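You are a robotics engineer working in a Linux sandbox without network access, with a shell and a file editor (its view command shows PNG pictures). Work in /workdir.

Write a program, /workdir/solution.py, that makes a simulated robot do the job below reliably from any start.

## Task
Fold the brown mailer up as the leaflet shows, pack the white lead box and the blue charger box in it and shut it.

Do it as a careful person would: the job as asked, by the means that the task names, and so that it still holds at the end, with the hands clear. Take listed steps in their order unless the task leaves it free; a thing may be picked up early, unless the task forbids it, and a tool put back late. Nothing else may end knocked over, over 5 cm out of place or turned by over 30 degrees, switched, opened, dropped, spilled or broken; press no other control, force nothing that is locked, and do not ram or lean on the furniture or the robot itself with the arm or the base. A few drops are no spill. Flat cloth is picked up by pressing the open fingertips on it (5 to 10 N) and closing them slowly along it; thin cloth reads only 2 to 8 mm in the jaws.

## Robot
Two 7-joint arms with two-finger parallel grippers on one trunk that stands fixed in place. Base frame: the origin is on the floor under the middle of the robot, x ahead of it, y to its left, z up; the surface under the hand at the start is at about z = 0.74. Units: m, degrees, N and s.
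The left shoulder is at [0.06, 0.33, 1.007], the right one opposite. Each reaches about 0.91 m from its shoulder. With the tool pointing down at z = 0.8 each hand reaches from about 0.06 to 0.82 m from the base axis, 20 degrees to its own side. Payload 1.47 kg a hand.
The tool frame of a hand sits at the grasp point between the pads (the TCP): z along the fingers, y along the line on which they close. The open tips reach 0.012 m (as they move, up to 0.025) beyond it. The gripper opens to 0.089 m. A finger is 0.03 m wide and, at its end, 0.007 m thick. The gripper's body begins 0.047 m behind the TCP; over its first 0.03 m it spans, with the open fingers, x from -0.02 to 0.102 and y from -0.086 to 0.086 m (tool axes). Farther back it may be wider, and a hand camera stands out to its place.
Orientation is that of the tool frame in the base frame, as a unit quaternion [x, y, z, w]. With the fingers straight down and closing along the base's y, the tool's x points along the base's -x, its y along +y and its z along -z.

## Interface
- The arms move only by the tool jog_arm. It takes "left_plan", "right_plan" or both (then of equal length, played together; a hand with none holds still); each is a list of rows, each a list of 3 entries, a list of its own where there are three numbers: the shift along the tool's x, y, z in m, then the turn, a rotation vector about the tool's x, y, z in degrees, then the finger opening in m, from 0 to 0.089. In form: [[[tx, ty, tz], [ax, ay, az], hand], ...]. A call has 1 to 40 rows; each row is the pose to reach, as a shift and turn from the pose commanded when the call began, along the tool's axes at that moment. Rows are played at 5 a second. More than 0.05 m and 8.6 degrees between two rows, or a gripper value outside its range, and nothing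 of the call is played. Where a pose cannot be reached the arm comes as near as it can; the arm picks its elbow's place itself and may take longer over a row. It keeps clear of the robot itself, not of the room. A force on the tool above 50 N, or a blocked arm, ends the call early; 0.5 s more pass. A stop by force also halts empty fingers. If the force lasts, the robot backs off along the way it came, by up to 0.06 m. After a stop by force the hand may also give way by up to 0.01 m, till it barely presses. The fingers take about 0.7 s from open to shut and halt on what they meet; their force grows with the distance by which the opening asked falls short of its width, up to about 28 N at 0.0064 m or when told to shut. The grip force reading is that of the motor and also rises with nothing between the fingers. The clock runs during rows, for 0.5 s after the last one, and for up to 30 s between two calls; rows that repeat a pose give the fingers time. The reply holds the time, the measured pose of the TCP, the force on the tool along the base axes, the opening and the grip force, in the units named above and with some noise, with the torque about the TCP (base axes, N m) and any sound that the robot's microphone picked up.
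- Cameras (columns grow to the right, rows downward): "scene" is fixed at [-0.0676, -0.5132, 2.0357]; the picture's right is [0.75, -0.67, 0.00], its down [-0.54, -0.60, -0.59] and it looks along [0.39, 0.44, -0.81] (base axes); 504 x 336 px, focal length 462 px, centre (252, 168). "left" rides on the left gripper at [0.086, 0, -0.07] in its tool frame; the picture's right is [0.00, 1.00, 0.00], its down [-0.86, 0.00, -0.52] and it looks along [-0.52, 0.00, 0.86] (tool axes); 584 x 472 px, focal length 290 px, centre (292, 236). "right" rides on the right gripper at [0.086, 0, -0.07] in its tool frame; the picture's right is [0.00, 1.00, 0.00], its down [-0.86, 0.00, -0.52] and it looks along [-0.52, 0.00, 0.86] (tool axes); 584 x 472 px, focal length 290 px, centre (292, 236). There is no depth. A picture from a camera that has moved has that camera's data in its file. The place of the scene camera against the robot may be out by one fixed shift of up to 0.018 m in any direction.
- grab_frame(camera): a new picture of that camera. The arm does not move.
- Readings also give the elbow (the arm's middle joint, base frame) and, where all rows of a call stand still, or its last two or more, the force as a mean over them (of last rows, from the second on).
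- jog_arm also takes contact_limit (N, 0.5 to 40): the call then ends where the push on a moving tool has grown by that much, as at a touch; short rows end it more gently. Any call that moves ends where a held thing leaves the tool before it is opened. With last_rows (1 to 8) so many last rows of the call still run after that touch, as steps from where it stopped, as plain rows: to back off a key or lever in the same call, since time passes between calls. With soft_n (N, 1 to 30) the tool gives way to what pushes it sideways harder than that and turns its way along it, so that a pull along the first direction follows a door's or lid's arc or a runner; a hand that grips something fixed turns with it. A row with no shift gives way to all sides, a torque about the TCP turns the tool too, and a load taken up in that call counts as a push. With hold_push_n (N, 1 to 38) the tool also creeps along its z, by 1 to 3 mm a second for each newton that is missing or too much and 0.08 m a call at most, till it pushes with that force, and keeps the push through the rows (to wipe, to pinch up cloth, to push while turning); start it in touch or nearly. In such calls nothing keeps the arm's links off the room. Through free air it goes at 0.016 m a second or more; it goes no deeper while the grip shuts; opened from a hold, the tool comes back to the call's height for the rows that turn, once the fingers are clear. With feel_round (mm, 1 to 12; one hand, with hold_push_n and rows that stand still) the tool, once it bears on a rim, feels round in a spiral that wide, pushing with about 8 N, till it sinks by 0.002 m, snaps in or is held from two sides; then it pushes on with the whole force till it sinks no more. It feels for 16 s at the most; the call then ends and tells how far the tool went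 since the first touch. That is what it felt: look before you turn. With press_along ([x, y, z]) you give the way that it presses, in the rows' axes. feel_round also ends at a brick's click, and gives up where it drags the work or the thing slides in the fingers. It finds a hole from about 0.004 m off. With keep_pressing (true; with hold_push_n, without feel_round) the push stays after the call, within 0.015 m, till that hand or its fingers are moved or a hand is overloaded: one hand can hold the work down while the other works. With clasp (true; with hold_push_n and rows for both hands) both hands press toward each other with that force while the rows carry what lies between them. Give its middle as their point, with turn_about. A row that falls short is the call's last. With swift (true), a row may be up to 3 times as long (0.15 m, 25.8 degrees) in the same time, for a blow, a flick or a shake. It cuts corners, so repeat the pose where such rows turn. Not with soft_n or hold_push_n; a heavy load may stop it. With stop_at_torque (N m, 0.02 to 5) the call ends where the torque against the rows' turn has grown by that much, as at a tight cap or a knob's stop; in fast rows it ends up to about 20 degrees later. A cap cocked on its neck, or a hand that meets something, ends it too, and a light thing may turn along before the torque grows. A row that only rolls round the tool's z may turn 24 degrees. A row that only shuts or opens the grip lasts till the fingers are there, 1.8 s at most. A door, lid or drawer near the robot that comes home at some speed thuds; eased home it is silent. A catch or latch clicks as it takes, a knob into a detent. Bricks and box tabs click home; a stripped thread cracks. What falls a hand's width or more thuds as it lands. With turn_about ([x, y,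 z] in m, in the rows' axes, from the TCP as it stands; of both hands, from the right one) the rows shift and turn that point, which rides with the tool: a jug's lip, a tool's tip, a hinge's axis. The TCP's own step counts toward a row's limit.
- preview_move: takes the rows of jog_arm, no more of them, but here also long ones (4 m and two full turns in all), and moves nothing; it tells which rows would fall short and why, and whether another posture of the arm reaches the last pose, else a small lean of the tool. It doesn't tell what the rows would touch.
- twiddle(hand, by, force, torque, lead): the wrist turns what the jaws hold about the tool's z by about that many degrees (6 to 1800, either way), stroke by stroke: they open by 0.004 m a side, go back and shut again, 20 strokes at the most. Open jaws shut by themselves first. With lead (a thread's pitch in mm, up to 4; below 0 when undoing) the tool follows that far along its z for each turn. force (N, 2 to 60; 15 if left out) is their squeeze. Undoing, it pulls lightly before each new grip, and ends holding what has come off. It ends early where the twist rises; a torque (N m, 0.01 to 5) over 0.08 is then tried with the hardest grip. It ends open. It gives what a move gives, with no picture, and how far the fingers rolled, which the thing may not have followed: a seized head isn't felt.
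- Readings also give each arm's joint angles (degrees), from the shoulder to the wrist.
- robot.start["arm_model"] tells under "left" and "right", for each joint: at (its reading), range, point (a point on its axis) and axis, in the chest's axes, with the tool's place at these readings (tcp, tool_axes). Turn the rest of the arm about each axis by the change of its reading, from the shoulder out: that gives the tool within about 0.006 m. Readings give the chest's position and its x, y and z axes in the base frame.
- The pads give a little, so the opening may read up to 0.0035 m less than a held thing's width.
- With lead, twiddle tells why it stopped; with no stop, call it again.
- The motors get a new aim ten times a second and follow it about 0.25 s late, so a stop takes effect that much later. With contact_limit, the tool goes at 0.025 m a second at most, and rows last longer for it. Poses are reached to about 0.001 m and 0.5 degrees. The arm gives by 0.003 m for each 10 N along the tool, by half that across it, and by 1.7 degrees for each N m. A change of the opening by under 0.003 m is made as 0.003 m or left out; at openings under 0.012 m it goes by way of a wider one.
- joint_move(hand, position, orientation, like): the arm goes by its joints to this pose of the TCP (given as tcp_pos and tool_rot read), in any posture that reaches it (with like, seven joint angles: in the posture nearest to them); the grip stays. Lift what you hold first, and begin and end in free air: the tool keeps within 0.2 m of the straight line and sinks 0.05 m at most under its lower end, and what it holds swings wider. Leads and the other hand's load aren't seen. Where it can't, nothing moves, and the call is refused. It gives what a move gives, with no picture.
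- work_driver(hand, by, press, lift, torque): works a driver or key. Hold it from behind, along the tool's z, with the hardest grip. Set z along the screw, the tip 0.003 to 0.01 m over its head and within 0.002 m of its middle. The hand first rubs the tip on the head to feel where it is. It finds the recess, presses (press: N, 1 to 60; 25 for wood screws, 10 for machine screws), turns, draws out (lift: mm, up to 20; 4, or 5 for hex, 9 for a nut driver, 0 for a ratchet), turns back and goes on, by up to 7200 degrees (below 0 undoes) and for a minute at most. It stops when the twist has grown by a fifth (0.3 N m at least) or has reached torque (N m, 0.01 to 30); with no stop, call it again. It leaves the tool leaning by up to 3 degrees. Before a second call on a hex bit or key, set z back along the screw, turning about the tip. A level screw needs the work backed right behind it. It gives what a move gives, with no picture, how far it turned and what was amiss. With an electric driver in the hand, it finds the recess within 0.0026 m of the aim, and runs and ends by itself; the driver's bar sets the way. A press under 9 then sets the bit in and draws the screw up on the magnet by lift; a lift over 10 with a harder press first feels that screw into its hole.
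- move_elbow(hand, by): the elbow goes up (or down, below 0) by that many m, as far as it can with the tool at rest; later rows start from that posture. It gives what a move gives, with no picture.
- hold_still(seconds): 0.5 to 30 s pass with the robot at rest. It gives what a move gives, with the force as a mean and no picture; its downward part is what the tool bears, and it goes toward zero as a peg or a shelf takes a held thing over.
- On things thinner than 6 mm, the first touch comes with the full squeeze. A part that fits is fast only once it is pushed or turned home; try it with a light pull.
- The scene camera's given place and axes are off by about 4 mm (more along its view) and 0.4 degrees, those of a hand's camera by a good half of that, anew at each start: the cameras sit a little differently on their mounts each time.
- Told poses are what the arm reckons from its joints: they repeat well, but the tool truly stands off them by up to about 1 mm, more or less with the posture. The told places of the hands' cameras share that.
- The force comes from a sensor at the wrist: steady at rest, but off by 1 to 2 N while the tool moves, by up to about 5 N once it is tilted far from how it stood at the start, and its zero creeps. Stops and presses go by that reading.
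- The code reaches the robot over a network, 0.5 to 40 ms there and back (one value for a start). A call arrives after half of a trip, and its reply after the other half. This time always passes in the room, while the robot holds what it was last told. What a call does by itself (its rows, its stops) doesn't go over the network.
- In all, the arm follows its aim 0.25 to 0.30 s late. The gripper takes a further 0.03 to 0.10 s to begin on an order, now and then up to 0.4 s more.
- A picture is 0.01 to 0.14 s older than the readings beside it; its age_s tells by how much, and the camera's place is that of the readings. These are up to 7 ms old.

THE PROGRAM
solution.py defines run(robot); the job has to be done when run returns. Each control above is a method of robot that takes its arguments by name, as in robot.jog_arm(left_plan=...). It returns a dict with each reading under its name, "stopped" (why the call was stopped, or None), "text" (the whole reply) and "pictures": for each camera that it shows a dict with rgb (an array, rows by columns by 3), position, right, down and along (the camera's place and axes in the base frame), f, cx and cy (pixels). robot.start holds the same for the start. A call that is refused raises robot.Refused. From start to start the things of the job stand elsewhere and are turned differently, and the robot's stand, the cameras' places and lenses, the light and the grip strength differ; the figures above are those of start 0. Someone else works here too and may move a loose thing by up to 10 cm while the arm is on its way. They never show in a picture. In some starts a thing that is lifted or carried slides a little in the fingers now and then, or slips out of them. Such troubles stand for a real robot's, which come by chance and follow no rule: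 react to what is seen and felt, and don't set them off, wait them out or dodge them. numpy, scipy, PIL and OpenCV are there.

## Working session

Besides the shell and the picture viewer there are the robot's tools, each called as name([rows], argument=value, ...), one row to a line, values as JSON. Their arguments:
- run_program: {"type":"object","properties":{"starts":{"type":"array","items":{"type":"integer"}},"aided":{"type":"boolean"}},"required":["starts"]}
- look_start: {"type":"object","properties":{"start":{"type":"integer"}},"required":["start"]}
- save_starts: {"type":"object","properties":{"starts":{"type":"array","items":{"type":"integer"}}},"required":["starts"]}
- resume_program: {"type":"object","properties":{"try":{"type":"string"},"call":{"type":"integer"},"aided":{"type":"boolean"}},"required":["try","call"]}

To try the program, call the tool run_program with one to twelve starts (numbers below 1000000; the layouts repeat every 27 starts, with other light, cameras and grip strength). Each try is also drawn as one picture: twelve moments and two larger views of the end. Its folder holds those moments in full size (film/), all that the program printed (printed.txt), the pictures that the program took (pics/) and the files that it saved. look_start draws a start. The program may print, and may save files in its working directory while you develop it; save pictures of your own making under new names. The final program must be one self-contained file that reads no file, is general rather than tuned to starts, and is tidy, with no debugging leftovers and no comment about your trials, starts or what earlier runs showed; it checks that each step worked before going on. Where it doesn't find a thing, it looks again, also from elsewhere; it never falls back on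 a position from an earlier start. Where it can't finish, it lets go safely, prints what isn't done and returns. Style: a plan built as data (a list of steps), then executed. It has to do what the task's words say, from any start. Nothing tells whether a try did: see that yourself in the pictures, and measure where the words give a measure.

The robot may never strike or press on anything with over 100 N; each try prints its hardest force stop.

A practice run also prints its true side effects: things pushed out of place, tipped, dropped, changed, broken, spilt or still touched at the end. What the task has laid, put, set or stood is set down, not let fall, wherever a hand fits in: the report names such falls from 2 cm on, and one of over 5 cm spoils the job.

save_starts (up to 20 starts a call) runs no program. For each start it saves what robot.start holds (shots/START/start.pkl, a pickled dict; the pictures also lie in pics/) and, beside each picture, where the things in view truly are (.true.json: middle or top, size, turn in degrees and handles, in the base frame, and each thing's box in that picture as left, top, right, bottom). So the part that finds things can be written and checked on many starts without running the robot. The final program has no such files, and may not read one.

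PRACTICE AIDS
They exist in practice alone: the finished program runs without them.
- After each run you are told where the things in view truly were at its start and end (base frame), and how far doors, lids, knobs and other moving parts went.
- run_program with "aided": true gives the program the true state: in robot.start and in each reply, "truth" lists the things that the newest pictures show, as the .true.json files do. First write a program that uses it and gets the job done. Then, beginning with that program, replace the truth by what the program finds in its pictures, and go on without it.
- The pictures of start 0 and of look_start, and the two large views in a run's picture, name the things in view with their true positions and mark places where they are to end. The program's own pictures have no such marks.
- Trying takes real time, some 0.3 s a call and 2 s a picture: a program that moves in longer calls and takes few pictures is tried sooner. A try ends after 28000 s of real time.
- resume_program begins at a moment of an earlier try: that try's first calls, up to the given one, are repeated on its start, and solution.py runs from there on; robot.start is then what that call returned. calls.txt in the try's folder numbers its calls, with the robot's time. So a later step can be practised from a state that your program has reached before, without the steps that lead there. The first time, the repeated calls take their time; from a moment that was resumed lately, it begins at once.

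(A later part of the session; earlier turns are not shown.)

```bash
cd /workdir && wc -l src/*.py && cat src/a_model.py src/b_paths.py
```

```text
  221 src/a_model.py
  129 src/b_paths.py
  254 src/c_vision.py
  167 src/d_arms.py
  545 src/e_job.py
 1316 total
"""Fold the brown mailer, pack the two boxes in it and shut it.

One hand holds the card while the other bends a crease past its angle, so that it
springs back to about square. After each step the hand cameras fit a model of the
card to its outline; that gives its place and shows whether the step worked.

Lengths are in mm, angles in degrees. The mailer's frame has its origin on the bench
under the middle of the base panel, u to the right, v toward the lid and z up.
A hand pose is [u, v, z, lean_u, lean_v, cam, opening]: the middle of the fingertips,
the lean of the hand from upright, the bearing of its camera and the finger opening.
Poses are written for the right hand; the left hand plays them mirrored.
"""
import re
from collections import namedtuple
from functools import partial

import cv2
import numpy as np
from scipy.ndimage import map_coordinates
from scipy.spatial.transform import Rotation

HANDS = ('left', 'right')
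SIDE = {'left': -1, 'right': 1}
OTHER = {'left': 'right', 'right': 'left'}
BENCH_Z = 740.0
UP = np.array([0.0, 0.0, 1.0])
ramp = np.interp


class Trouble(Exception):
    """A step did not go as it should."""


class Lost(Trouble):
    """A thing is not to be seen where it should be."""


# ------------------------------------------------------------------ geometry

def sin(degrees):
    return np.sin(np.radians(degrees))


def cos(degrees):
    return np.cos(np.radians(degrees))


def bearing(x, y):
    return np.degrees(np.arctan2(y, x))


def heading(degrees):
    return np.array([cos(degrees), sin(degrees), 0.0])


def wrap(degrees, period=360):
    return (degrees + period / 2) % period - period / 2


def unit(vector):
    return np.asarray(vector, float) / np.linalg.norm(vector)


def size(move):
    """How far a shift in x and y with a turn carries the corners of the mailer."""
    return np.linalg.norm(move * [1, 1, 2])


def turn(axis, degrees):
    return cv2.Rodrigues(unit(axis) * np.radians(degrees))[0]


def axes_from(z, x):
    """Right-handed axes with this z, and an x as near to the given one as may be."""
    z = unit(z)
    x = unit(x - z * (x @ z))
    return np.column_stack([x, np.cross(z, x), z])


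def grid(*ranges):
    return np.stack(np.meshgrid(*ranges, indexing='ij'), -1).reshape(-1, len(ranges)).astype(float)


def rectangle(u0, u1, v0, v1):
    return [(u0, v0), (u1, v0), (u1, v1), (u0, v1)]


def distance_to(outline, points):
    """Distance of each 2D point from a convex polygon; 0 inside it."""
    corners = np.array(outline, float)
    sides = np.roll(corners, -1, 0) - corners
    offsets = points[:, None, :2] - corners
    along = np.clip((offsets * sides).sum(-1) / (sides * sides).sum(-1), 0, 1)
    distance = np.linalg.norm(offsets - along[..., None] * sides, axis=-1).min(1)
    cross = sides[:, 0] * offsets[..., 1] - sides[:, 1] * offsets[..., 0]
    return np.where((cross >= 0).all(1) | (cross <= 0).all(1), 0, distance)


# ------------------------------------------------------------------ the card

Panel = namedtuple('Panel', 'parent pivot axis outline')
HALF_CARD = 1.5
LID_END = 238.5


def cut_blank():
    """The panels of the flat blank, each hinged to one listed before it."""
    panels = {
        'base': Panel(None, None, None, rectangle(-98, 98, -59, 59)),
        'front': Panel('base', (0, -59), (-1, 0), rectangle(-95.3, 95.3, -123.3, -59)),
        'back': Panel('base', (0, 59), (1, 0), rectangle(-95.3, 95.3, 59, 123.3)),
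        'lid': Panel('back', (0, 123.3), (1, 0), rectangle(-88, 88, 123.3, LID_END)),
        'tuck': Panel('lid', (0, LID_END), (1, 0), [
            (-82, LID_END), (82, LID_END), (82, 276), (76, 290), (62, 296), (-62, 296), (-76, 290), (-82, 276)]),
    }
    ear = [(95.3, 62.5), (145.5, 62.5), (149.3, 66), (149.3, 105.5), (125, 120), (95.3, 120)]
    wing = [(87.5, 126), (100, 129), (118.5, 142), (133, 159.5), (142.5, 175), (142.5, 211), (87.5, 230.5)]
    for side, sign in SIDE.items():
        for name, parent, outline in (
                ('front ear', 'front', [(u, -v) for u, v in ear]),
                ('back ear', 'back', ear),
                ('outer', 'base', rectangle(98, 163.5, -61, 61)),
                ('top', f'outer {side}', rectangle(163.5, 170.5, -57, 57)),
                ('inner', f'top {side}', [(170.5, -57), (232, -54), (232, 54), (170.5, 57)]),
                ('wing', 'lid', wing)):
            outline = [(sign * u, v) for u, v in outline]
            panels[f'{name} {side}'] = Panel(parent, (outline[0][0], 0), (0, -sign), outline)
    return panels


PANELS = cut_blank()
CREASES = [name for name in PANELS if name != 'base']


def placements(angles):
    """Rotation and shift of each panel in the mailer's frame at these crease angles."""
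    placed = {'base': (np.eye(3), HALF_CARD * UP)}
    for name in CREASES:
        parent, pivot, axis, _ = PANELS[name]
        rotation, shift = placed[parent]
        fold, pivot = turn([*axis, 0], angles.get(name, 0)), np.array([*pivot, 0.0])
        placed[name] = rotation @ fold, shift + rotation @ (pivot - fold @ pivot)
    return placed


def on_card(angles, panel, u, v, w=0):
    """Where a point of the flat blank, w above the card's middle, comes to lie."""
    rotation, shift = placements(angles)[panel]
    return rotation @ [u, v, w] + shift


# ------------------------------------------------------------------ hand poses

def tip_length(opening):
    """How far the fingertips reach beyond the TCP."""
    return np.sqrt(55 ** 2 - (opening / 2 - 9) ** 2) - 30


def finger_points(opening):
    """Points of both fingers in tool axes, from the middle of the tips."""
    across, pad = np.linspace(-15, 15, 11), opening / 2
    finger = np.vstack([grid(across, [pad, pad + 6], np.linspace(-12, 0, 5)),
                        grid(across, [pad, pad + 12.5], np.linspace(-42, -12, 9))])
    return np.vstack([finger, finger * [1, -1, 1]])


def tool_axes(pose):
    upright = axes_from(-UP, heading(pose[5]))
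    return cv2.Rodrigues(np.radians([-pose[4], pose[3], 0.0]))[0] @ upright


def pose_at(point, lean_u=0, lean_v=0, cam=270, opening=0, pad=0):
    """The pose that puts the tips, or the place `pad` beside their middle along y, at a point."""
    pose = np.array([*point, lean_u, lean_v, cam, opening], float)
    pose[:3] -= tool_axes(pose)[:, 1] * pad
    return pose


def pose_from(point, axes, near_cam, opening):
    up = -axes[:, 2]
    lean = np.degrees(np.arccos(np.clip(up[2], -1, 1))) * heading(bearing(up[0], up[1]))
    x = cv2.Rodrigues(np.radians([lean[1], -lean[0], 0.0]))[0] @ axes[:, 0]
    return np.array([*point, *lean[:2], near_cam + wrap(bearing(x[0], x[1]) - near_cam), opening])


def moved(pose, u=0, v=0, z=0):
    return pose + [u, v, z, 0, 0, 0, 0]


def carried(pose, u, v, angle):
    """The pose turned about the frame's z, then shifted."""
    rotation = turn(UP, angle)
    return np.r_[rotation @ pose[:3] + [u, v, 0], rotation[:2, :2] @ pose[3:5], pose[5] + angle, pose[6]]


def opened(pose, opening):
    return np.r_[pose[:6], opening]


def resting(pose, z=0):
    """The pose raised or lowered until the lowest corner of a finger is at z."""
    return moved(pose, z=z - pose[2] - (finger_points(pose[6]) @ tool_axes(pose)[2]).min())


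def touching(angles, panel, pose, finger=0):
    """The pose moved square to a panel until the outer (1), inner (-1) or either finger meets its outside."""
    rotation, shift = placements(angles)[panel]
    axes, points = tool_axes(pose), finger_points(pose[6])
    points = points[points[:, 1] * axes[0, 1] * finger >= 0]
    local = (points @ axes.T + pose[:3] - shift) @ rotation
    over = distance_to(PANELS[panel].outline, local) < 1
    return moved(pose, *rotation[:, 2] * (-local[over, 2].max() - HALF_CARD)) if over.any() else pose


def trace(path, *corners, step=4):
    """Poses of a path whose arguments run through these corners, the first one left out."""
    corners = [np.atleast_1d(corner).astype(float) for corner in corners]
    return [path(*arguments) for a, b in zip(corners, corners[1:])
            for arguments in np.linspace(a, b, int(np.ceil(abs(b - a).max() / step)) + 1)[1:]]


# ------------------------------------------------------------------ paths of the folding hand

class Edge(namedtuple('Edge', 'point outward lies radius cam')):
    """A free edge of the flat blank, by which one rubber pad lifts a flap.

    outward is the bearing of the edge's normal, lies that of the flap from its crease."""

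    def pose(self, angle, lean, overlap, depth, opening, sway=0):
        """The pad on the edge, `overlap` toward the crease and with its tip `depth` past the card."""
        outward, lies = heading(self.outward), heading(self.lies)
        along = lies * cos(angle) + UP * sin(angle)
        under = lies * sin(angle) - UP * cos(angle)
        x = turn(np.cross(lies, UP), angle) @ heading(self.cam)
        up = outward * sin(lean) + UP * cos(lean)
        up = unit(up - x * (up @ x))
        axes = axes_from(-up, x)
        pad = np.sign(axes[:, 1] @ outward)
        axes = turn(axes[:, 1] * pad, sway) @ axes
        point = (np.array([*self.point, HALF_CARD]) - lies * self.radius + (self.radius - overlap) * along
                 - depth * (along if angle + lean > 90 else up)
                 + under * (HALF_CARD + 15 * abs(axes[:, 0] @ under) * ramp(angle + lean, [80, 100], [0, 1])))
        return pose_from(point - axes[:, 1] * pad * opening / 2, axes, self.cam, opening)


FRONT_EDGE = Edge((40, -124), 270, 270, 65, 0)
WING_EDGE = Edge((110, 224.2), 71, 90, 165.2, -19)
SIDE_EDGE = Edge((235, 0), 0, 0, 68, 90)


def front_path(angle, overlap=0, depth=None):
    return FRONT_EDGE.pose(angle, ramp(angle, [10, 45, 90, 134], [7, 15, 10, 0]), overlap,
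                           depth or ramp(angle, [44, 70], [-0.8, 10]), 36, ramp(angle, [45, 100], [0, -20]))


def back_path(angle, overlap=0, depth=None, opening=44):
    """The back wall is raised by the far edge of a lid wing."""
    return WING_EDGE.pose(angle, ramp(angle, [15, 45, 60, 138], [6, 20, 22, -10]), overlap,
                          depth or ramp(angle, [43, 66], [-0.7, 13]), opening, ramp(angle, [50, 80], [0, 4]))


def side_path(angle, overlap=0, depth=-0.8):
    """The side panel is lifted by its end, which bends its two outermost creases."""
    return SIDE_EDGE.pose(angle, ramp(angle, [10, 45], [7, 22]), overlap, depth, 44)


def ear_path(wall, angle, wall_angle=78):
    """The shut fingers push an ear of the front or back wall inward."""
    ear = f'{wall} ear right'
    angles = {wall: wall_angle, ear: angle}
    reach = 95.3 + ramp(angle, [0, 90, 150], [38, 36, 42])
    if wall == 'back':
        at = [0, 30, 60, 90, 120, 150, 165]
        pose = pose_at([*on_card(angles, ear, reach, 81, -8)[:2], 22],
                       ramp(angle, at, [50, 50, 47, 35, 30, 20, 10]),
                       ramp(angle, at, [20, 7, -11, -25, -27, -32, -38]),
                       ramp(angle, at, [240, 233, 230, 240, 240, 250, 260]))
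    else:
        pose = pose_at([*on_card(angles, ear, reach, -81, -8)[:2], 32], 10)
    return touching(angles, ear, pose)


def side_angles(outer, roll):
    """The side panel's creases, with `roll` shared between the two at the wall's top."""
    top = ramp(roll, [0, 40, 110, 150, 180], [0, 28, 98, 103, 90])
    return {'outer right': outer, 'top right': top, 'inner right': roll - top}


def raise_path(outer, roll):
    """The outer finger carries the side panel up and over."""
    angles = side_angles(outer, roll)
    pose = pose_at(on_card(angles, 'inner right', 217, 0, -HALF_CARD),
                   ramp(outer + roll, [90, 150], [22, 28]), 0, 90, 44, pad=22)
    return touching(angles, 'inner right', pose, finger=1)


def roll_path(outer, roll):
    """The inner finger rolls the inner wall down while the other one stays outside the outer wall.

    Toward the end the hand turns so that the inner finger rises, which lifts the tabs over the floor."""
    angles = side_angles(outer, roll)
    point = on_card(angles, 'inner right', 170.5 + ramp(roll, [60, 180], [52, 44]), 20, -HALF_CARD)
    lean = ramp(outer + roll, [90, 130, 170, 190, 220, 242, 270], [0, 5, 16, 16, 6, -8, 0])
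    opening = 68
    if outer > 89 and roll > 60:
        outside = 100 + ramp(roll, [60, 100, 170], [8, 2, 0]) + 43 * max(0, -sin(lean))
        opening = np.clip((outside - point[0]) / cos(lean), 12, 68)
    point[2] = max(point[2], 25)
    pose = pose_at(point, lean, -25, 270, opening,
                   pad=opening / 2 + ramp(outer + roll + lean, [120, 180, 200], [6, 3, 0]))
    return touching(angles, 'inner right', pose, finger=-1) if roll < 160 else pose


def draw_ears_path(depth):
    """The open fingers go down on both ears and close, which draws front and back wall upright."""
    return pose_at((100, 0, 69 - depth - ramp(depth, [0, 3, 10], [0, 3, 0])),
                   0, ramp(depth, [10, 20], [0, -3]), 0, ramp(depth, [3, 20], [89, 30]))


def wing_path(angle):
    """The shut fingers fold a wing against the standing lid, which gives a little."""
    angles = {'back': 89, 'lid': ramp(angle, [0, 20, 60, 100, 130], [0, 7, 7, 0, -8]), 'wing right': angle}
    pose = pose_at(on_card(angles, 'wing right', 87.5 + ramp(angle, [0, 90, 150], [46, 42, 44]), 190, -10),
                   ramp(angle, [0, 60, 100, 160], [15, 25, 25, 8]),
                   ramp(angle, [0, 45, 90, 160], [6, -10, -32, -42]),
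                   ramp(angle, [0, 30, 90, 160], [225, 222, 205, 235]))
    return touching(angles, 'wing right', pose)


def tuck_path(angle, opening=0):
    """The tuck is pinched from the side and rolled about its crease."""
    angles = {'back': 89.5, 'tuck': angle}
    rotation = placements(angles)['tuck'][0]
    axes = axes_from(-rotation @ heading(20), rotation @ heading(-70))
    return pose_from(on_card(angles, 'tuck', 62, LID_END + 38) + 1.5 * UP, axes, 30, opening)


def lid_path(lid, lean, opening):
    """The rear finger on the outside of the lid."""
    point = on_card({'back': 89.5, 'lid': lid}, 'lid', 25, LID_END - 32, -HALF_CARD)
    return pose_at(point, 0, lean, 180, opening, pad=opening / 2)


def lid_and_tuck_path(lid, tuck):
    """The rear finger on the lid, the front one on the tuck."""
    angles = {'back': 89.5, 'lid': lid, 'tuck': tuck}
    span = on_card(angles, 'tuck', 0, LID_END + 37, -HALF_CARD) - on_card(angles, 'lid', 0, LID_END - 32, -HALF_CARD)
    return lid_path(lid, bearing(-span[1], span[2]), np.linalg.norm(span))
```

```bash
cd /workdir && cat src/c_vision.py
```

```text
# ------------------------------------------------------------------ vision

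# A finger in its own camera's picture: column from the middle, row, and columns gained per mm of opening.
OWN_FINGER = np.array([(-2, 264, 1.15), (18, 264, 1.35), (38, 292, 1.35), (46, 352, 1.6), (60, 362, 2), (108, 400, 2.1),
                       (233, 440, 0.7), (292, 445, 0), (292, 472, 0), (-2, 472, 0), (-2, 442, 0), (-2, 440, 1.8)])
# Balls that cover the other hand: x and z in its tool axes, radius, and radius gained per mm of opening.
HAND_BALLS = [(0, 5, 22, 0.5), (0, -20, 32, 0.5), (0, -50, 50, 0.45), (0, -85, 55, 0.3), (90, -88, 38, 0),
              (55, -125, 30, 0)] + [(0, z, 58, 0) for z in range(-120, -330, -35)]
MOUNT_SPREAD = np.array([2, 2, 3, 0.25, 0.25, 0.25])


def card_points(spacing):
    """For each panel, points round both faces of the flat card, no farther apart than this."""
    points = {}
    for name, panel in PANELS.items():
        corners = np.array(panel.outline, float)
        rim = np.vstack([np.linspace(a, b, int(np.linalg.norm(b - a) / spacing) + 1, endpoint=False)
                         for a, b in zip(corners, np.roll(corners, -1, 0))])
        points[name] = np.vstack([np.c_[rim, np.full(len(rim), w)] for w in (HALF_CARD, -HALF_CARD)])
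    return points


CORNERS, RIMS = card_points(1000), card_points(6)


def posed(state, points):
    """Where each panel's points lie over the bench; a state is x, y, yaw and then the crease angles."""
    frame, top_face = turn(UP, state[2]), [-np.inf, -np.inf, 2 * HALF_CARD]
    return [np.maximum(points[name] @ (frame @ rotation).T + frame @ shift + [*state[:2], 0], top_face)
            for name, (rotation, shift) in placements(dict(zip(CREASES, state[3:]))).items()]


def widened(image, by):
    return cv2.dilate(image.astype('f4'), np.ones((2 * by + 1, 2 * by + 1), 'u1'))


def sample(image, pixels):
    return map_coordinates(image, [pixels[:, 1], pixels[:, 0]], order=1, mode='nearest')


class View:
    """A picture from a hand, and what it shows: card, other things, or the hands themselves."""

    def __init__(self, picture, mount, opening, other_hand):
        self.picture, self.mount = picture, mount
        self.position = 1000 * np.array(picture['position']) - BENCH_Z * UP
        self.axes = np.column_stack([picture['right'], picture['down'], picture['along']])
        self.hidden = self.hands(opening, *other_hand)
        self.rgb = self.balanced(cv2.GaussianBlur(np.asarray(picture['rgb'], 'f4'), (0, 0), 0.8))
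        red, green, blue = cv2.split(self.rgb)
        light = red + green + blue + 15
        brown = (red - blue - 2.2 * abs(red - 2.15 * green + 1.15 * blue) - 3) / light > 0.05
        brown = cv2.morphologyEx(cv2.medianBlur(brown.astype('u1'), 3), cv2.MORPH_CLOSE, np.ones((3, 3), 'u1'))
        # The card ends where its colour has dropped to half.
        card = (widened(1 - brown, 2) == 0) | ((widened(brown, 1) > 0) & (red - blue > widened(red - blue, 2) / 2))
        inside, outside = (cv2.distanceTransform(mask.astype('u1'), cv2.DIST_L2, 0) for mask in (card, ~card))
        self.distance = cv2.GaussianBlur(np.where(card, 0.5 - inside, outside - 0.5).astype('f4'), (0, 0), 0.8)
        self.votes = np.where(self.hidden, 0, np.where(card, 1, -1)).astype('f4')
        shade = cv2.GaussianBlur(np.log(light), (0, 0), 1)
        step = np.minimum(widened(shade, 2) + widened(-shade, 2), 0.5)
        self.edges = np.where(self.hidden, 0, 8 * step - 1.5).astype('f4')

    def project(self, points):
        shift, twist = self.mount.reshape(2, 3)
        local = (points - self.position) @ self.axes @ cv2.Rodrigues(np.radians(twist))[0] - shift
        centre = self.picture['cx'] - 0.5, self.picture['cy'] - 0.5
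        return centre + self.picture['f'] * local[:, :2] / np.maximum(local[:, 2:], 20)

    def hands(self, own_opening, tcp, axes, opening):
        mask = np.ones(np.shape(self.picture['rgb'])[:2], 'u1')
        mask[3:-3, 3:-3] = 0
        columns, rows, gains = OWN_FINGER.T
        for sign in (-1, 1):
            cv2.fillPoly(mask, [np.c_[self.picture['cx'] + sign * (columns + gains * own_opening), rows].astype('i4')], 1)
        for x, z, radius, gain in HAND_BALLS:
            rim = tcp - BENCH_Z * UP + axes @ [x, 0, z] + (radius + gain * opening) * BALL
            if ((rim - self.position) @ self.axes[:, 2]).min() > 20:
                cv2.fillConvexPoly(mask, cv2.convexHull(self.project(rim).astype('i4')), 1)
        return mask > 0

    def balanced(self, rgb):
        """The colours scaled so that the bench is a middle grey."""
        pixels = self.project(grid(range(380, 750, 6), range(-600, 600, 6), [0]))
        seen = pixels[sample(self.hidden.astype('f4'), pixels) == 0].astype(int)
        colours = rgb[seen[:, 1], seen[:, 0]]
        warmth = (colours[:, 0] - colours[:, 2]) / (colours.sum(1) + 15)
        pale = (abs(warmth) < 0.12) & (colours.sum(1) > 180)
        if pale.sum() < 50:
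            return rgb
        return rgb * 150 / np.median(colours[pale & (warmth < np.percentile(warmth[pale], 10) + 0.05)], 0).astype('f4')

    def draw(self, panels):
        """The model as this camera sees it: 1 on the card, 2 on its edges."""
        image = np.zeros(self.hidden.shape, 'u1')
        for corners in sorted(panels, key=lambda corners: corners[:, 2].mean()):
            hull = cv2.convexHull((self.project(corners) * 16).astype('i4'))
            cv2.fillConvexPoly(image, hull, 1, shift=4)
            cv2.polylines(image, [hull], True, 2, shift=4)
        return image

    def match(self, panels):
        """How well the model covers the card and how well its edges lie on steps of shade."""
        image = self.draw(panels)
        return self.votes[image > 0].sum() + self.edges[image == 2].sum()

    def outline(self, state):
        """Which rim points of the model lie on its outline, in free view."""
        pixels = self.project(np.vstack(posed(state, RIMS)))
        border = widened(self.draw(posed(state, CORNERS)) == 0, 1)
        return (sample(border, pixels) > 0.4) & (sample(widened(self.hidden, 3), pixels) == 0)

    def box_match(self, box, z, centre, yaw, reach, step):
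        """The best place for the top of a box turned by yaw, by the least contrast along its four sides."""
        length, width, height = box.size
        count = int((reach + length / 2) / step) + 8
        flat = step * grid(*[np.arange(-count, count + 1)] * 2)
        points = np.c_[flat @ turn(UP, yaw)[:2, :2].T + centre, np.full(len(flat), z + height)]
        pixels = self.project(points).astype('f4').reshape(2 * count + 1, -1, 2)
        colour = cv2.remap(np.where(self.hidden, np.nan, box.colour(self.rgb)).astype('f4'), pixels, None,
                           cv2.INTER_LINEAR, borderValue=np.nan)
        sides = []
        for axis, across, along in ((0, length, width), (1, width, length)):
            span = (int(along / step / 2) * 2 - 1, 3)
            band = cv2.sepFilter2D(colour, -1, *[np.ones(n) / n for n in (span[::-1] if axis else span)])
            half = round(across / step / 2)
            sides += [np.roll(band, sign * (half - 2), axis) - np.roll(band, sign * (half + 2), axis)
                      for sign in (1, -1)]
        score = np.nan_to_num(np.min(sides, 0) + np.mean(sides, 0) / 2).ravel() * (abs(flat).max(1) <= reach)
        return score.max(), np.r_[points[score.argmax(), :2], yaw]


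BALL = np.array([unit(point) for point in grid(*[(-1, -0.4, 0.4, 1)] * 3)])


class Eyes:
    """Keeps the place and the crease angles of the mailer, the places of the boxes and the cameras' errors."""

    def __init__(self):
        self.place, self.angles, self.boxes = np.zeros(3), dict.fromkeys(CREASES, 0.0), {}
        self.locked, self.taken = {}, np.zeros((0, 2))
        self.mounts = {hand: np.zeros(6) for hand in HANDS}

    def state(self, changes=()):
        return np.r_[self.place, list({**self.angles, **self.locked, **dict(changes)}.values())]

    def keep(self, state):
        self.place, self.angles = state[:3], dict(zip(CREASES, state[3:]))

    def match(self, views, state):
        panels = posed(state, CORNERS)
        return sum(view.match(panels) for view in views)

    def slide(self, views, state, steps):
        """Shift and turn the model, in ever smaller steps, while it matches better."""
        best = self.match(views, state)
        for step in steps:
            for _ in range(8):
                moves = np.eye(len(state))[:3] * [[step], [step], [step / 2]]
                score, trial = max(((self.match(views, state + move), state + move) for move in [*moves, *-moves]),
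                                   key=lambda pair: pair[0])
                if score <= best:
                    break
                best, state = score, trial
        return state

    def bend(self, views, state, crease, reach):
        """The state with one crease at the angle that matches best."""
        move = np.eye(len(state))[3 + CREASES.index(crease)]
        changes = [change for change in range(-reach, reach + 1, 3) if -6 < state @ move + change < 125] or [0]
        return state + move * max(changes, key=lambda change: self.match(views, state + move * change) - 2 * abs(change))

    def fit(self, views, state, mounts=()):
        """Fit the model's outline, and these camera errors, by least squares; tells the share of it that fits."""
        loose = (state[3:] > 15) & [crease not in self.locked for crease in CREASES]
        loose[CREASES.index('lid')] = state[3 + CREASES.index('back')] > 15
        spread = np.r_[20, 20, 10, np.where(loose, 4, 0.3), np.tile(MOUNT_SPREAD, len(mounts))]
        prior = values = np.r_[state, np.zeros(6 * len(mounts))]

        def misses(values):
            for mount, errors in zip(mounts, values[len(state):].reshape(-1, 6)):
                mount[:] = errors
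            points = np.vstack(posed(values[:len(state)], RIMS))
            return np.concatenate([sample(view.distance, view.project(points[chosen]))
                                   for view, chosen in zip(views, outlines)])

        for scale in (6, 4, 3, 2, 1.5, 1, 1, 1):
            outlines = [view.outline(values[:len(state)]) for view in views]
            slopes = np.column_stack([(misses(values + change) - misses(values - change)) * 10
                                      for change in np.diag(spread / 20 * np.where(spread > 5, 0.3, 1))])
            slopes /= np.where(spread > 5, 0.3, 1)
            miss = misses(values)
            weighted = slopes.T * 0.3 / (1 + (miss / scale) ** 2) ** 2
            values = values - spread * np.linalg.solve(weighted @ slopes + np.eye(len(values)),
                                                       weighted @ miss + (values - prior) / spread)
        return values[:len(state)], (abs(misses(values)) < 2).sum() / max(len(miss), 60)

    def follow(self, views, expected, near=None):
        """Measure the mailer near where it was; `expected` holds the likely angles of the creases just worked."""
        loose = {crease: 24 for crease in ('front', 'back') if self.angles[crease] > 15 and crease not in self.locked}
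        loose.update(dict.fromkeys(expected, 90))

        def bent(state, most):
            for crease, reach in loose.items():
                state = self.bend(views, state, crease, min(reach, most))
            return state

        before, after = (np.r_[self.place if near is None else near, self.state(changes)[3:]] for changes in ({}, expected))
        guesses = before, bent(before, 90), after, bent(after, 90)
        state = max((self.slide(views, guess, (16, 8, 4)) for guess in guesses), key=partial(self.match, views))
        for most in (90, 12):
            state = self.slide(views, bent(state, most), (4, 2))
        state, self.share = self.fit(views, state)
        if self.share > 0.55:
            self.keep(state)
        return self.share > 0.55

    def find(self, views):
        """Search the whole bench for the mailer. True if it is found."""
        match = partial(self.match, views)
        places = grid(range(300, 661, 60), range(-300, 301, 60), range(-240, 31, 30))
        guesses = sorted((np.r_[place, self.state()[3:]] for place in places), key=match)
        return self.follow(views, {}, max((self.slide(views, state, (32, 16, 8)) for state in guesses[-3:]), key=match)[:3])

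    def calibrate(self, views):
        """Find how the cameras sit on their mounts, from views of the flat blank. True if all views agree."""
        state, self.share = self.fit(views, self.state(), list(self.mounts.values()))
        self.keep(state)
        return self.share > 0.75

    def find_edge(self, views):
        """The x of the bench's near edge, where its light top gives way to the darker floor."""
        xs, ys, lights = np.arange(100, self.place[0] - 40, 4), range(-300, 301, 20), []
        for view in views:
            light = np.where(view.hidden, np.nan, view.rgb.sum(-1))
            lights.append(sample(light, view.project(grid(xs, ys, [0]))).reshape(len(xs), -1))
        light = np.hstack(lights)
        return xs[1 + np.nansum(np.clip(light[2:] - light[:-2], 0, 150), 1).argmax()]

    def find_clutter(self, views):
        """Keep the points near the robot where no view shows bare bench."""
        points = grid(range(200, 700, 8), range(-640, 641, 8), [0])
        bare = [sample((~view.hidden & (view.rgb.min(-1) > np.maximum(80, 0.78 * view.rgb.max(-1)))).astype('f4'),
                       view.project(points)) > 0.5 for view in views]
        self.taken = points[~np.any(bare, 0), :2]

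    def find_box(self, box, views, z=0, centre=(500, 0), reach=620):
        """Search for a box whose underside is at the height z. True if it is found."""
        _, place, view = max(((*view.box_match(box, z, centre, yaw, reach, 3), view)
                              for view in views for yaw in range(0, 180, 8)), key=lambda found: found[0])
        self.score, place = max((view.box_match(box, z, place[:2], place[2] + change, 8, 0.7) for change in range(-7, 8)),
                           key=lambda found: found[0])
        if self.score > 10:
            self.boxes[box.name] = place
        return self.score > 10
```

```bash
cd /workdir && cat src/d_arms.py
```

```text
# ------------------------------------------------------------------ the arms

SHOULDER = np.array([60.0, 330.0])
STATION = pose_at((290, 0, 170), cam=0)


class Arms:
    """Moves the hands through poses given in the mailer's frame."""

    def __init__(self, robot):
        self.robot, self.reply = robot, robot.start
        self.tcp, self.axes, self.cam, self.preload = {}, {}, {}, {}
        self.loaded, self.clicks = False, 0
        self.opening = {hand: self.gap(hand) for hand in HANDS}
        self.set_frame(420, 0, -90)
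        for hand in HANDS:
            self.take_reading(hand)
            self.cam[hand] = 90 - self.reply[f'{hand}_joint angles'][6]

    def set_frame(self, x, y, yaw):
        self.origin, self.frame = np.array([x, y, BENCH_Z]), turn(UP, yaw)

    def own_axes(self, hand):
        """The mailer's axes as this hand uses them: mirrored for the left one."""
        return self.frame * [SIDE[hand], 1, 1]

    def reading(self, hand):
        return (1000 * np.array(self.reply[f'{hand}_tcp_pos']),
                Rotation.from_quat(self.reply[f'{hand}_tool_rot']).as_matrix())

    def take_reading(self, hand):
        self.tcp[hand], self.axes[hand] = self.reading(hand)

    def gap(self, hand):
        return min(89.0, 1000 * self.reply[f'{hand}_opening'])

    def force(self, hand):
        return self.own_axes(hand).T @ self.reply[f'{hand}_contact_force']

    def pose(self, hand):
        """The pose last commanded."""
        own, axes, opening = self.own_axes(hand), self.axes[hand], self.opening[hand]
        tips = own.T @ (self.tcp[hand] + axes[:, 2] * tip_length(opening) - self.origin)
        return pose_from(tips, own.T @ axes * [1, SIDE[hand], 1], self.cam[hand], opening)

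    def target(self, hand, pose):
        """TCP, tool axes and opening of a pose in the base frame."""
        own = self.own_axes(hand)
        axes = own @ tool_axes(pose) * [1, SIDE[hand], 1]
        return self.origin + own @ pose[:3] - axes[:, 2] * tip_length(pose[6]), axes, pose[6]

    def row(self, hand, tcp, axes, opening):
        tool = self.axes[hand].T
        return [(tool @ (tcp - self.tcp[hand]) / 1000).tolist(),
                Rotation.from_matrix(tool @ axes).as_rotvec(degrees=True).tolist(),
                float(np.clip(opening, 0, 89)) / 1000]

    def play(self, targets, **options):
        """Play a list of targets for each hand. True if a touch ended it early."""
        done, count = 0, len(next(iter(targets.values())))
        while done < count:
            part = {hand: rows[done:done + 40] for hand, rows in targets.items()}
            plans = {f'{hand}_plan': [self.row(hand, *row) for row in rows] for hand, rows in part.items()}
            self.reply = self.robot.jog_arm(**plans, **options)
            text, stopped = self.reply['text'], self.reply['stopped']
            self.listen()
            short = 'out of reach' in text
            for hand, rows in part.items():
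                self.tcp[hand], self.axes[hand], self.opening[hand] = rows[-1]
                if stopped or short or 'hold_push_n' in options or np.linalg.norm(self.force(hand)) < 1.2:
                    self.take_reading(hand)
            if short:
                raise Trouble('a pose is out of reach')
            if not stopped:
                done += 40
            elif 'held thing left' in text:
                if self.loaded:
                    raise Lost('the box slipped out of the fingers')
                # Card that leaves a pad also ends a call; the path goes on from there.
                done += max(1, int(re.search(r'stopped in row (\d+)', text)[1]) - 2)
            elif 'contact_limit' in options:
                return True
            else:
                raise Trouble('a hand met something hard')
        return False

    def move(self, hand, *way, step=35, **options):
        """Go through these poses in straight pieces. True if a touch ended it early."""
        poses = [self.pose(hand)]
        for pose in way:
            change = pose - poses[-1]
            angle = Rotation.from_matrix(tool_axes(pose).T @ tool_axes(poses[-1])).magnitude()
            rows = max(1, np.linalg.norm(change[:3]) / step, np.linalg.norm(change[3:6]) / 7.5, np.degrees(angle) / 7.5)
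            poses += list(np.linspace(poses[-1], pose, int(np.ceil(rows - 0.001)) + 1)[1:])
        self.cam[hand] = poses[-1][5]
        return self.play({hand: [self.target(hand, pose) for pose in poses[1:]]}, **options)

    def jump(self, hand, pose):
        """Go by the joints to a pose in free air, with the elbow straight above the arm's line."""
        tcp, axes, _ = self.target(hand, opened(pose, self.opening[hand]))
        swing = bearing(tcp[0] - SHOULDER[0], SHOULDER[1] + SIDE[hand] * tcp[1])
        self.reply = self.robot.joint_move(
            hand=hand, position=(tcp / 1000).tolist(), orientation=Rotation.from_matrix(axes).as_quat().tolist(),
            like=[float(swing), 0, 0, 135, 0, 45, float(swing + 90 - pose[5])])
        self.take_reading(hand)
        self.cam[hand] = pose[5]

    def to_station(self, hand, cam=None, via=110):
        """Go out to the side, where the camera has room to swing round to a new bearing."""
        now = self.pose(hand)
        station = np.r_[STATION[:5], min(now[5], 240), 0]
        self.move(hand, moved(now, z=max(0, via - now[2])), station)
        if cam is not None:
            self.jump(hand, np.r_[STATION[:5], min(cam, 240), 0])

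    def travel(self, hand, pose, via=110):
        """Go to the place above a pose, no lower than `via`."""
        cams = self.pose(hand)[5], pose[5]
        elbow_astray = abs(self.reply[f'{hand}_joint angles'][2]) > 35
        if elbow_astray or (min(cams) < 170 and max(cams) > 20 and np.ptp(cams) > 25):
            self.to_station(hand, pose[5], via)
        now = self.pose(hand)
        self.move(hand, moved(now, z=max(0, via - now[2])), moved(pose, z=max(0, via - pose[2])))

    def grip(self, hand, opening):
        self.move(hand, *[opened(self.pose(hand), opening)] * 3)

    def wait(self, seconds):
        self.reply = self.robot.hold_still(seconds=seconds)
        self.listen()

    def listen(self):
        self.clicks += sum(sounds.count('click') for sounds in re.findall('heard:.*', self.reply['text']))

    def pushing(self, hand, direction, newtons):
        """Options for a move that keeps up a push."""
        along = self.axes[hand].T @ self.own_axes(hand) @ direction
        return {'hold_push_n': newtons, 'press_along': along.tolist()}

    def touch_down(self, hand, pose, z=0):
        """Lower the fingers on to a surface near the height z, and tell where it is."""
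        self.move(hand, resting(pose, z + 30))
        if self.move(hand, resting(pose, z + 10), step=4, contact_limit=8):
            raise Trouble('something lies under the hand')
        self.move(hand, resting(pose, z - 5), step=2, contact_limit=2.5)
        return self.pose(hand)[2] - resting(pose)[2]

    def press(self, hand, newtons, sideways=(0, 0)):
        """Keep pressing down. The arm bends under the load; a small shift makes up for that."""
        options = dict(self.pushing(hand, -UP, newtons), keep_pressing=True)
        shoulder = np.r_[SHOULDER * [1, -SIDE[hand]] - self.tcp[hand][:2], 0]
        shift = unit(self.own_axes(hand).T @ shoulder)[:2] * 0.27 * newtons + 0.6 * np.array(sideways)
        start = self.pose(hand)
        self.move(hand, *[moved(start, *shift * share) for share in ramp(range(10), [3, 7], [0, 1])], **options)
        trim = 0.55 * (self.force(hand)[:2] + sideways)
        if np.linalg.norm(trim) > 1.7:
            self.move(hand, *[moved(self.pose(hand), *trim)] * 3, **options)
            shift = shift + trim
        self.preload[hand] = np.r_[-shift, 0.4 * newtons]

    def rise(self, hand, by):
        """Go straight up, first taking the bend of a press out of the arm."""
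        start, unload = self.pose(hand), self.preload.pop(hand, np.zeros(3))
        ease = [moved(start, *unload * share) for share in (0.3, 0.6, 0.9, 1.2) if unload.any()]
        self.move(hand, *ease, moved(start, *unload + by * UP))
```

```bash
cd /workdir && sed -n 1,300p src/e_job.py
```

```text
# ------------------------------------------------------------------ the job

BEST_X = 425
SET_TIME = 5
SQUEEZE = 3.5
OUTER_SURVEY = pose_at((280, 60, 300), cam=180)
INNER_SURVEYS = pose_at((100, 60, 300), 20, 0, 180), pose_at((200, 60, 300), cam=0)
SIDE_VIEW = pose_at((190, -50, 245), 16, -3, -20)
FRONT_VIEW = pose_at((70, -50, 250), 0, -22, 270)
INSIDE_VIEW = pose_at((0, -25, 170), cam=270)

# A hold presses on a surface at the height z, pinches a wall, or bears on the top edges of the ears.
Hold = namedtuple('Hold', 'kind pose newtons z sideways', defaults=(0, 0, (0, 0)))
BASE_BEHIND_FRONT = Hold('press', pose_at((0, 35, 0), 25, 10, 150), 30, sideways=(0, -3))
BASE_BEFORE_BACK = Hold('press', pose_at((40, -5, 0), 20, 0, 180), 25)
SIDE_PANEL = Hold('press', pose_at((205, 0, 0), 10, 0, 0, 70), 20)
BASE = Hold('press', pose_at((40, 0, 0), 18, 0, 0), 25)
RIM = Hold('press', pose_at((104, 10, 66), 28, 0, 0), 20, z=60)
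WALL = Hold('pinch', pose_at((94, -25, 45), 0, -18, 270, 34))
EARS = Hold('bear', draw_ears_path(-15), z=70)

# A box's grip is given about its own middle, with its length along u. The slot is the v where it is set down;
# `lowest` is how far the fingertips can go down there before the hand meets the walls.
Box = namedtuple('Box', 'name hand size colour grip width slot lowest')
WHITE_BOX = Box('white lead box', 'left', (115, 44, 19), lambda rgb: rgb[..., :2].min(-1),
                pose_at((0, 0, 9), 0, 0, 0, 70), 44, -18, 24)
BLUE_BOX = Box('blue charger box', 'right', (80, 48, 22), lambda rgb: rgb[..., 2] - rgb[..., 0],
               pose_at((0, -8, 9), 0, -18, 270, 89), 80, 28, 5)
FLOOR = 2 * HALF_CARD


class Job:
    def __init__(self, robot):
        self.robot, self.arms, self.eyes = robot, Arms(robot), Eyes()
        self.holds, self.site, self.packed, self.carried, self.stale = {}, None, [], None, False

    # ---- looking

    def view(self, hand):
        arms, other = self.arms, OTHER[hand]
        arms.wait(0.5)
        picture = self.robot.grab_frame(camera=hand)['pictures'][hand]
        return View(picture, self.eyes.mounts[hand], arms.gap(hand), (*arms.reading(other), arms.gap(other)))

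    def survey(self):
        """Look over the whole bench with both hands; the first time, also choose where to fold."""
        arms, eyes, views = self.arms, self.eyes, []
        arms.set_frame(420, 0, -90)
        hands = sorted(HANDS, key=lambda hand: -SIDE[hand] * arms.tcp[hand][1])
        for poses in [OUTER_SURVEY], INNER_SURVEYS:
            for hand in hands:
                for pose in poses:
                    arms.jump(hand, pose)
                    views.append(self.view(hand))
        if not eyes.find(views) or (self.site is None and not eyes.calibrate(views)):
            raise Trouble('the mailer is not to be seen')
        if self.site is None:
            edge = eyes.find_edge(views)
            self.site = np.array([np.clip(BEST_X, edge + 85, edge + 185), 0, -90])
        arms.set_frame(*eyes.place)
        eyes.find_clutter(views)
        for box in (WHITE_BOX, BLUE_BOX):
            if box not in self.packed and not eyes.find_box(box, views):
                raise Trouble(f'the {box.name} is not to be seen')
        self.stale = False

    def look(self, hand, expected=()):
        """Measure where the mailer is and how it is bent; `expected` are the creases just worked."""
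        arms, views = self.arms, []
        pose = FRONT_VIEW if arms.pose(hand)[5] > 170 and self.eyes.locked else SIDE_VIEW
        for shift in (0, 0, 0), (40, -30, 70):
            arms.travel(hand, moved(pose, *shift))
            views.append(self.view(hand))
            if self.eyes.follow(views, dict(expected)) or (len(views) > 1 and self.eyes.find(views)):
                return arms.set_frame(*self.eyes.place)
        raise Lost('the mailer is not where it was')

    def look_inside(self, box):
        """The u, v and angle of a box on the mailer's floor."""
        arms, eyes = self.arms, self.eyes
        for shift in (0, 0, 0), (30, 10, 40):
            arms.travel('right', moved(INSIDE_VIEW, *shift))
            views = [self.view('right')]
            if eyes.follow(views, {}):
                arms.set_frame(*eyes.place)
            if eyes.find_box(box, views, FLOOR, eyes.place[:2], 50):
                x, y, yaw = eyes.boxes[box.name] - eyes.place
                return *(arms.frame.T @ [x, y, 0])[:2], wrap(yaw, 180)
        raise Lost(f'the {box.name} is not in the mailer')

    def outline(self, place):
        """Points along the panels of the flat blank when it lies at this place."""
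        points = np.vstack([np.linspace(panel.outline, np.roll(panel.outline, 1, 0), 8).reshape(-1, 2)
                            for panel in PANELS.values()])
        return points @ turn(UP, place[2])[:2, :2].T + place[:2]

    # ---- holding

    def let_go(self, hand):
        arms, hold = self.arms, self.holds.pop(hand, None)
        if hold:
            if hold.kind == 'pinch':
                arms.grip(hand, hold.pose[6])
            arms.rise(hand, max(30, 110 - arms.pose(hand)[2]))
        if np.linalg.norm((arms.pose(hand) - STATION)[[0, 1, 2, 6]]) > 15:
            arms.to_station(hand)

    def take(self, hand, hold):
        arms = self.arms
        arms.travel(hand, hold.pose, 130 if hold.z else 110)
        self.holds[hand] = hold
        if hold.kind == 'press':
            arms.touch_down(hand, hold.pose, hold.z)
            arms.press(hand, hold.newtons, hold.sideways)
        elif hold.kind == 'bear':
            arms.move(hand, hold.pose, *trace(draw_ears_path, -15, 0, step=5), *trace(draw_ears_path, 0, 11, step=1.5))
        elif arms.move(hand, hold.pose, step=5, contact_limit=6):
            raise Trouble('the fingers landed on the wall instead of beside it')
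        else:
            arms.grip(hand, 0)

    def hold(self, hand, hold):
        """Hold the mailer with this hand, then find its place with the other."""
        if self.holds.get(hand) is hold:
            return
        if hand in self.holds:
            self.let_go(hand)
        self.let_go(OTHER[hand])
        self.take(hand, hold)
        before = self.eyes.place
        self.look(OTHER[hand])
        if size(self.eyes.place - before) > 15:
            raise Trouble('the mailer has been moved')

    # ---- the boxes

    def box_pose(self, box, place):
        """The grip for a box lying at this place, with the camera turned the way the wrist allows."""
        hand, arms = box.hand, self.arms
        u, v, _ = arms.own_axes(hand).T @ (np.r_[place[:2], BENCH_Z] - arms.origin)
        angle = SIDE[hand] * (place[2] - bearing(*arms.frame[:2, 0]))
        middle = np.clip(box.grip[5], 30, 165) - box.grip[5]
        return carried(box.grip, u, v, middle + wrap(angle - middle, 180))

    def look_down(self, box, height):
        """Find a box with the camera right above it, if need be from higher up."""
        arms, hand, place = self.arms, box.hand, self.eyes.boxes[box.name]
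        grip = self.box_pose(box, place)
        pose = pose_at(grip[:3] - 60 * heading(grip[5]), cam=grip[5], opening=grip[6])
        for z in (height, 220):
            arms.travel(hand, moved(pose, z=z), min(z, 110))
            arms.move(hand, moved(pose, z=z))
            if self.eyes.find_box(box, [self.view(hand)], 0, place[:2], z):
                return self.eyes.boxes[box.name]
        raise Lost(f'the {box.name} is not where it was')

    def pick(self, box):
        arms, hand, place = self.arms, box.hand, self.eyes.boxes[box.name]
        for height in (110, 45, 45, 45):
            aimed, place = place, self.look_down(box, height)
            if height < 110 and size(wrap(place - aimed, np.array([1e4, 1e4, 180]))) < 15:
                break
        pose = self.box_pose(box, place)
        arms.move(hand, moved(pose, z=45), moved(pose, z=24))
        if arms.move(hand, pose, step=4, contact_limit=4):
            raise Trouble(f'the fingers landed on the {box.name}')
        arms.grip(hand, box.width - SQUEEZE)
        arms.loaded, self.carried = True, box
        arms.move(hand, moved(arms.pose(hand), z=15), step=8)
        if not self.gripped(box):
            raise Trouble(f'the {box.name} is not in the fingers')

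    def gripped(self, box):
        return self.arms.reply[f'{box.hand}_finger_force'] > 4 and abs(self.arms.gap(box.hand) - box.width + 0.5) < 2.2

    def put_down(self, box, lowest, opening):
        """Lower a box until it stands, and leave it."""
        arms, hand = self.arms, box.hand
        arms.move(hand, np.r_[arms.pose(hand)[:2], lowest, arms.pose(hand)[3:]], step=2, contact_limit=2)
        if arms.pose(hand)[2] > max(lowest + 5, 22):
            raise Trouble(f'the {box.name} caught on something')
        arms.loaded, self.carried = False, None
        arms.grip(hand, opening)
        arms.move(hand, moved(arms.pose(hand), z=30), step=10)
        arms.rise(hand, 70)

    def put_on_bench(self, box, place):
        arms, pose = self.arms, opened(self.box_pose(box, place), box.width - SQUEEZE)
        arms.move(box.hand, moved(pose, z=arms.pose(box.hand)[2] - pose[2]), moved(pose, z=15), step=25)
        self.put_down(box, 2, box.grip[6])
        self.eyes.boxes[box.name] = place
        self.look_down(box, 110)
        self.let_go(box.hand)

    def clearance(self, box, place, points):
        """How far a box at this place lies from each of these points of the bench."""
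        length, width, _ = box.size
        local = (points - place[:2]) @ turn(UP, place[2])[:2, :2]
        return distance_to(rectangle(-length / 2, length / 2, -width / 2, width / 2), local)

    def move_aside(self, box):
        """Put a box on a free spot if the sliding blank or the folding hands would meet it."""
        eyes, place = self.eyes, self.eyes.boxes[box.name]
        swept = np.vstack([self.outline(at) for at in np.linspace(eyes.place, self.site, 12)]
                          + [grid(range(-70, 140, 10), range(-270, 271, 10)) + self.site[:2]])
        if self.clearance(box, place, swept).min() > 18:
            return
        taken = np.vstack([swept, eyes.taken[self.clearance(box, place, eyes.taken) > 25]])
        spots = [np.array([self.site[0] + x, -SIDE[box.hand] * y, 0])
                 for y in range(325, 560, 15) for x in (50, 20, 80, -10, 110, -40)]
        spot = max(spots, key=lambda spot: min(32, self.clearance(box, spot, taken).min()))
        self.arms.set_frame(*self.site)
        self.pick(box)
        self.put_on_bench(box, spot)
        if self.clearance(box, eyes.boxes[box.name], swept).min() < 10:
            raise Trouble(f'the {box.name} is still in the way')

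    def carry_in(self, box):
        """Carry a box in over a side wall and set it down in its slot."""
        arms, hand = self.arms, box.hand
        self.pick(box)
        slot = opened(moved(box.grip, v=box.slot, z=FLOOR), box.width - SQUEEZE)
        above, now = moved(slot, z=84), arms.pose(hand)
        beside = np.r_[240, slot[1] - 12, now[2], slot[3:]]
        arms.move(hand, np.r_[now[:3], slot[3:5], min(slot[5], 250), slot[6]], beside,
                  moved(above, 190, -12), moved(above, v=-12), above, step=25)
        if arms.move(hand, moved(slot, z=24), step=5, contact_limit=5) and arms.pose(hand)[2] > slot[2] + 35:
            raise Trouble(f'the {box.name} caught on a wall')
        self.put_down(box, box.lowest, box.width + 5)
        self.eyes.boxes[box.name] = self.eyes.place

    def pack(self, box):
        for hand in sorted(HANDS, key=lambda hand: hand in self.holds):
            self.let_go(hand)
        self.look(box.hand)
        if np.linalg.norm((self.eyes.boxes[box.name] - self.eyes.place)[:2]) > 70:
            self.carry_in(box)
        self.let_go('left')
        self.look_inside(box)
        self.packed.append(box)

    def shove(self, box, goal):
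        """Ease a packed box toward the front wall, to make room behind it."""
        arms, hand = self.arms, 'right'
        for _ in range(3):
            u, v, angle = self.look_inside(box)
            if v + box.size[0] / 3 * abs(sin(angle)) < goal + 5:
                return
            behind = resting(pose_at((u + 2 * np.clip(angle, -12, 12), 33, 0), 0, -24, 270), FLOOR + 4)
            arms.move(hand, moved(behind, v=-12, z=90), moved(behind, z=40))
            if arms.move(hand, behind, step=4, contact_limit=4):
                raise Trouble(f'there is no room behind the {box.name}')
            arms.move(hand, moved(behind, v=goal + box.size[1] / 2 + 20 - behind[1]), step=2)
            arms.move(hand, moved(arms.pose(hand), v=4), moved(arms.pose(hand), v=4, z=90))
        raise Trouble(f'the {box.name} does not slide forward')

    # ---- sliding the blank

    def drag(self, way):
        """Press two fingertips on the blank and move them by this x, y and turn."""
        arms, tip = self.arms, pose_at((110, 0, 0), cam=0)
        start = np.r_[self.eyes.place[:2], self.eyes.place[2] + np.clip(-90 - way[2] / 2 - self.eyes.place[2], -50, 50)]
        arms.set_frame(*start)
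        for hand in HANDS:
            arms.travel(hand, tip, 60)
            arms.move(hand, moved(tip, z=12))
        arms.play({hand: [arms.target(hand, moved(tip, z=z)) for z in (9, 6, 4, 2, 1, 0, 0)] for hand in HANDS})
        rows = {hand: [] for hand in HANDS}
        for phase in np.linspace(0, 180, int(size(way) / 5) + 4)[1:]:
            arms.set_frame(*start + way * (1 - cos(phase)) / 2)
            for hand in HANDS:
                rows[hand].append(arms.target(hand, tip))
        arms.play(rows, hold_push_n=10)
        arms.play({hand: [arms.target(hand, moved(tip, z=z)) for z in (10, 50)] for hand in HANDS})

    def square_up(self):
        """Slide the blank until it lies square before the robot. It may follow the fingertips only in part."""
        arms, eyes, follows = self.arms, self.eyes, 0.9
        for _ in range(10):
            place = eyes.place
            left = np.r_[self.site[:2] - place[:2], wrap(self.site[2] - place[2])]
            if np.linalg.norm(left[:2]) < 10 and abs(left[2]) < 3:
                return
            way = left * min(1 / follows, 45 / max(abs(left[2]), 1), 110 / size(left))
            self.drag(way)
            eyes.place = place + follows * way
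            arms.set_frame(*self.site)
            arms.to_station('left')
            self.look('right')
            follows = np.clip(size(eyes.place - place) / size(way), 0.35, 1)
        raise Trouble('the blank does not slide into place')

    # ---- folding

    def rub_up(self, hand, path, edge, rubbed, goal, via=110):
        """Press a pad against the edge of a flat flap and raise it by friction, then by its underside."""
        arms, inward, start = self.arms, -heading(edge.outward), path(0, -8)
        arms.travel(hand, start, via)
        arms.jump(hand, moved(start, z=60))
        for newtons in (10, 13, 16):
```

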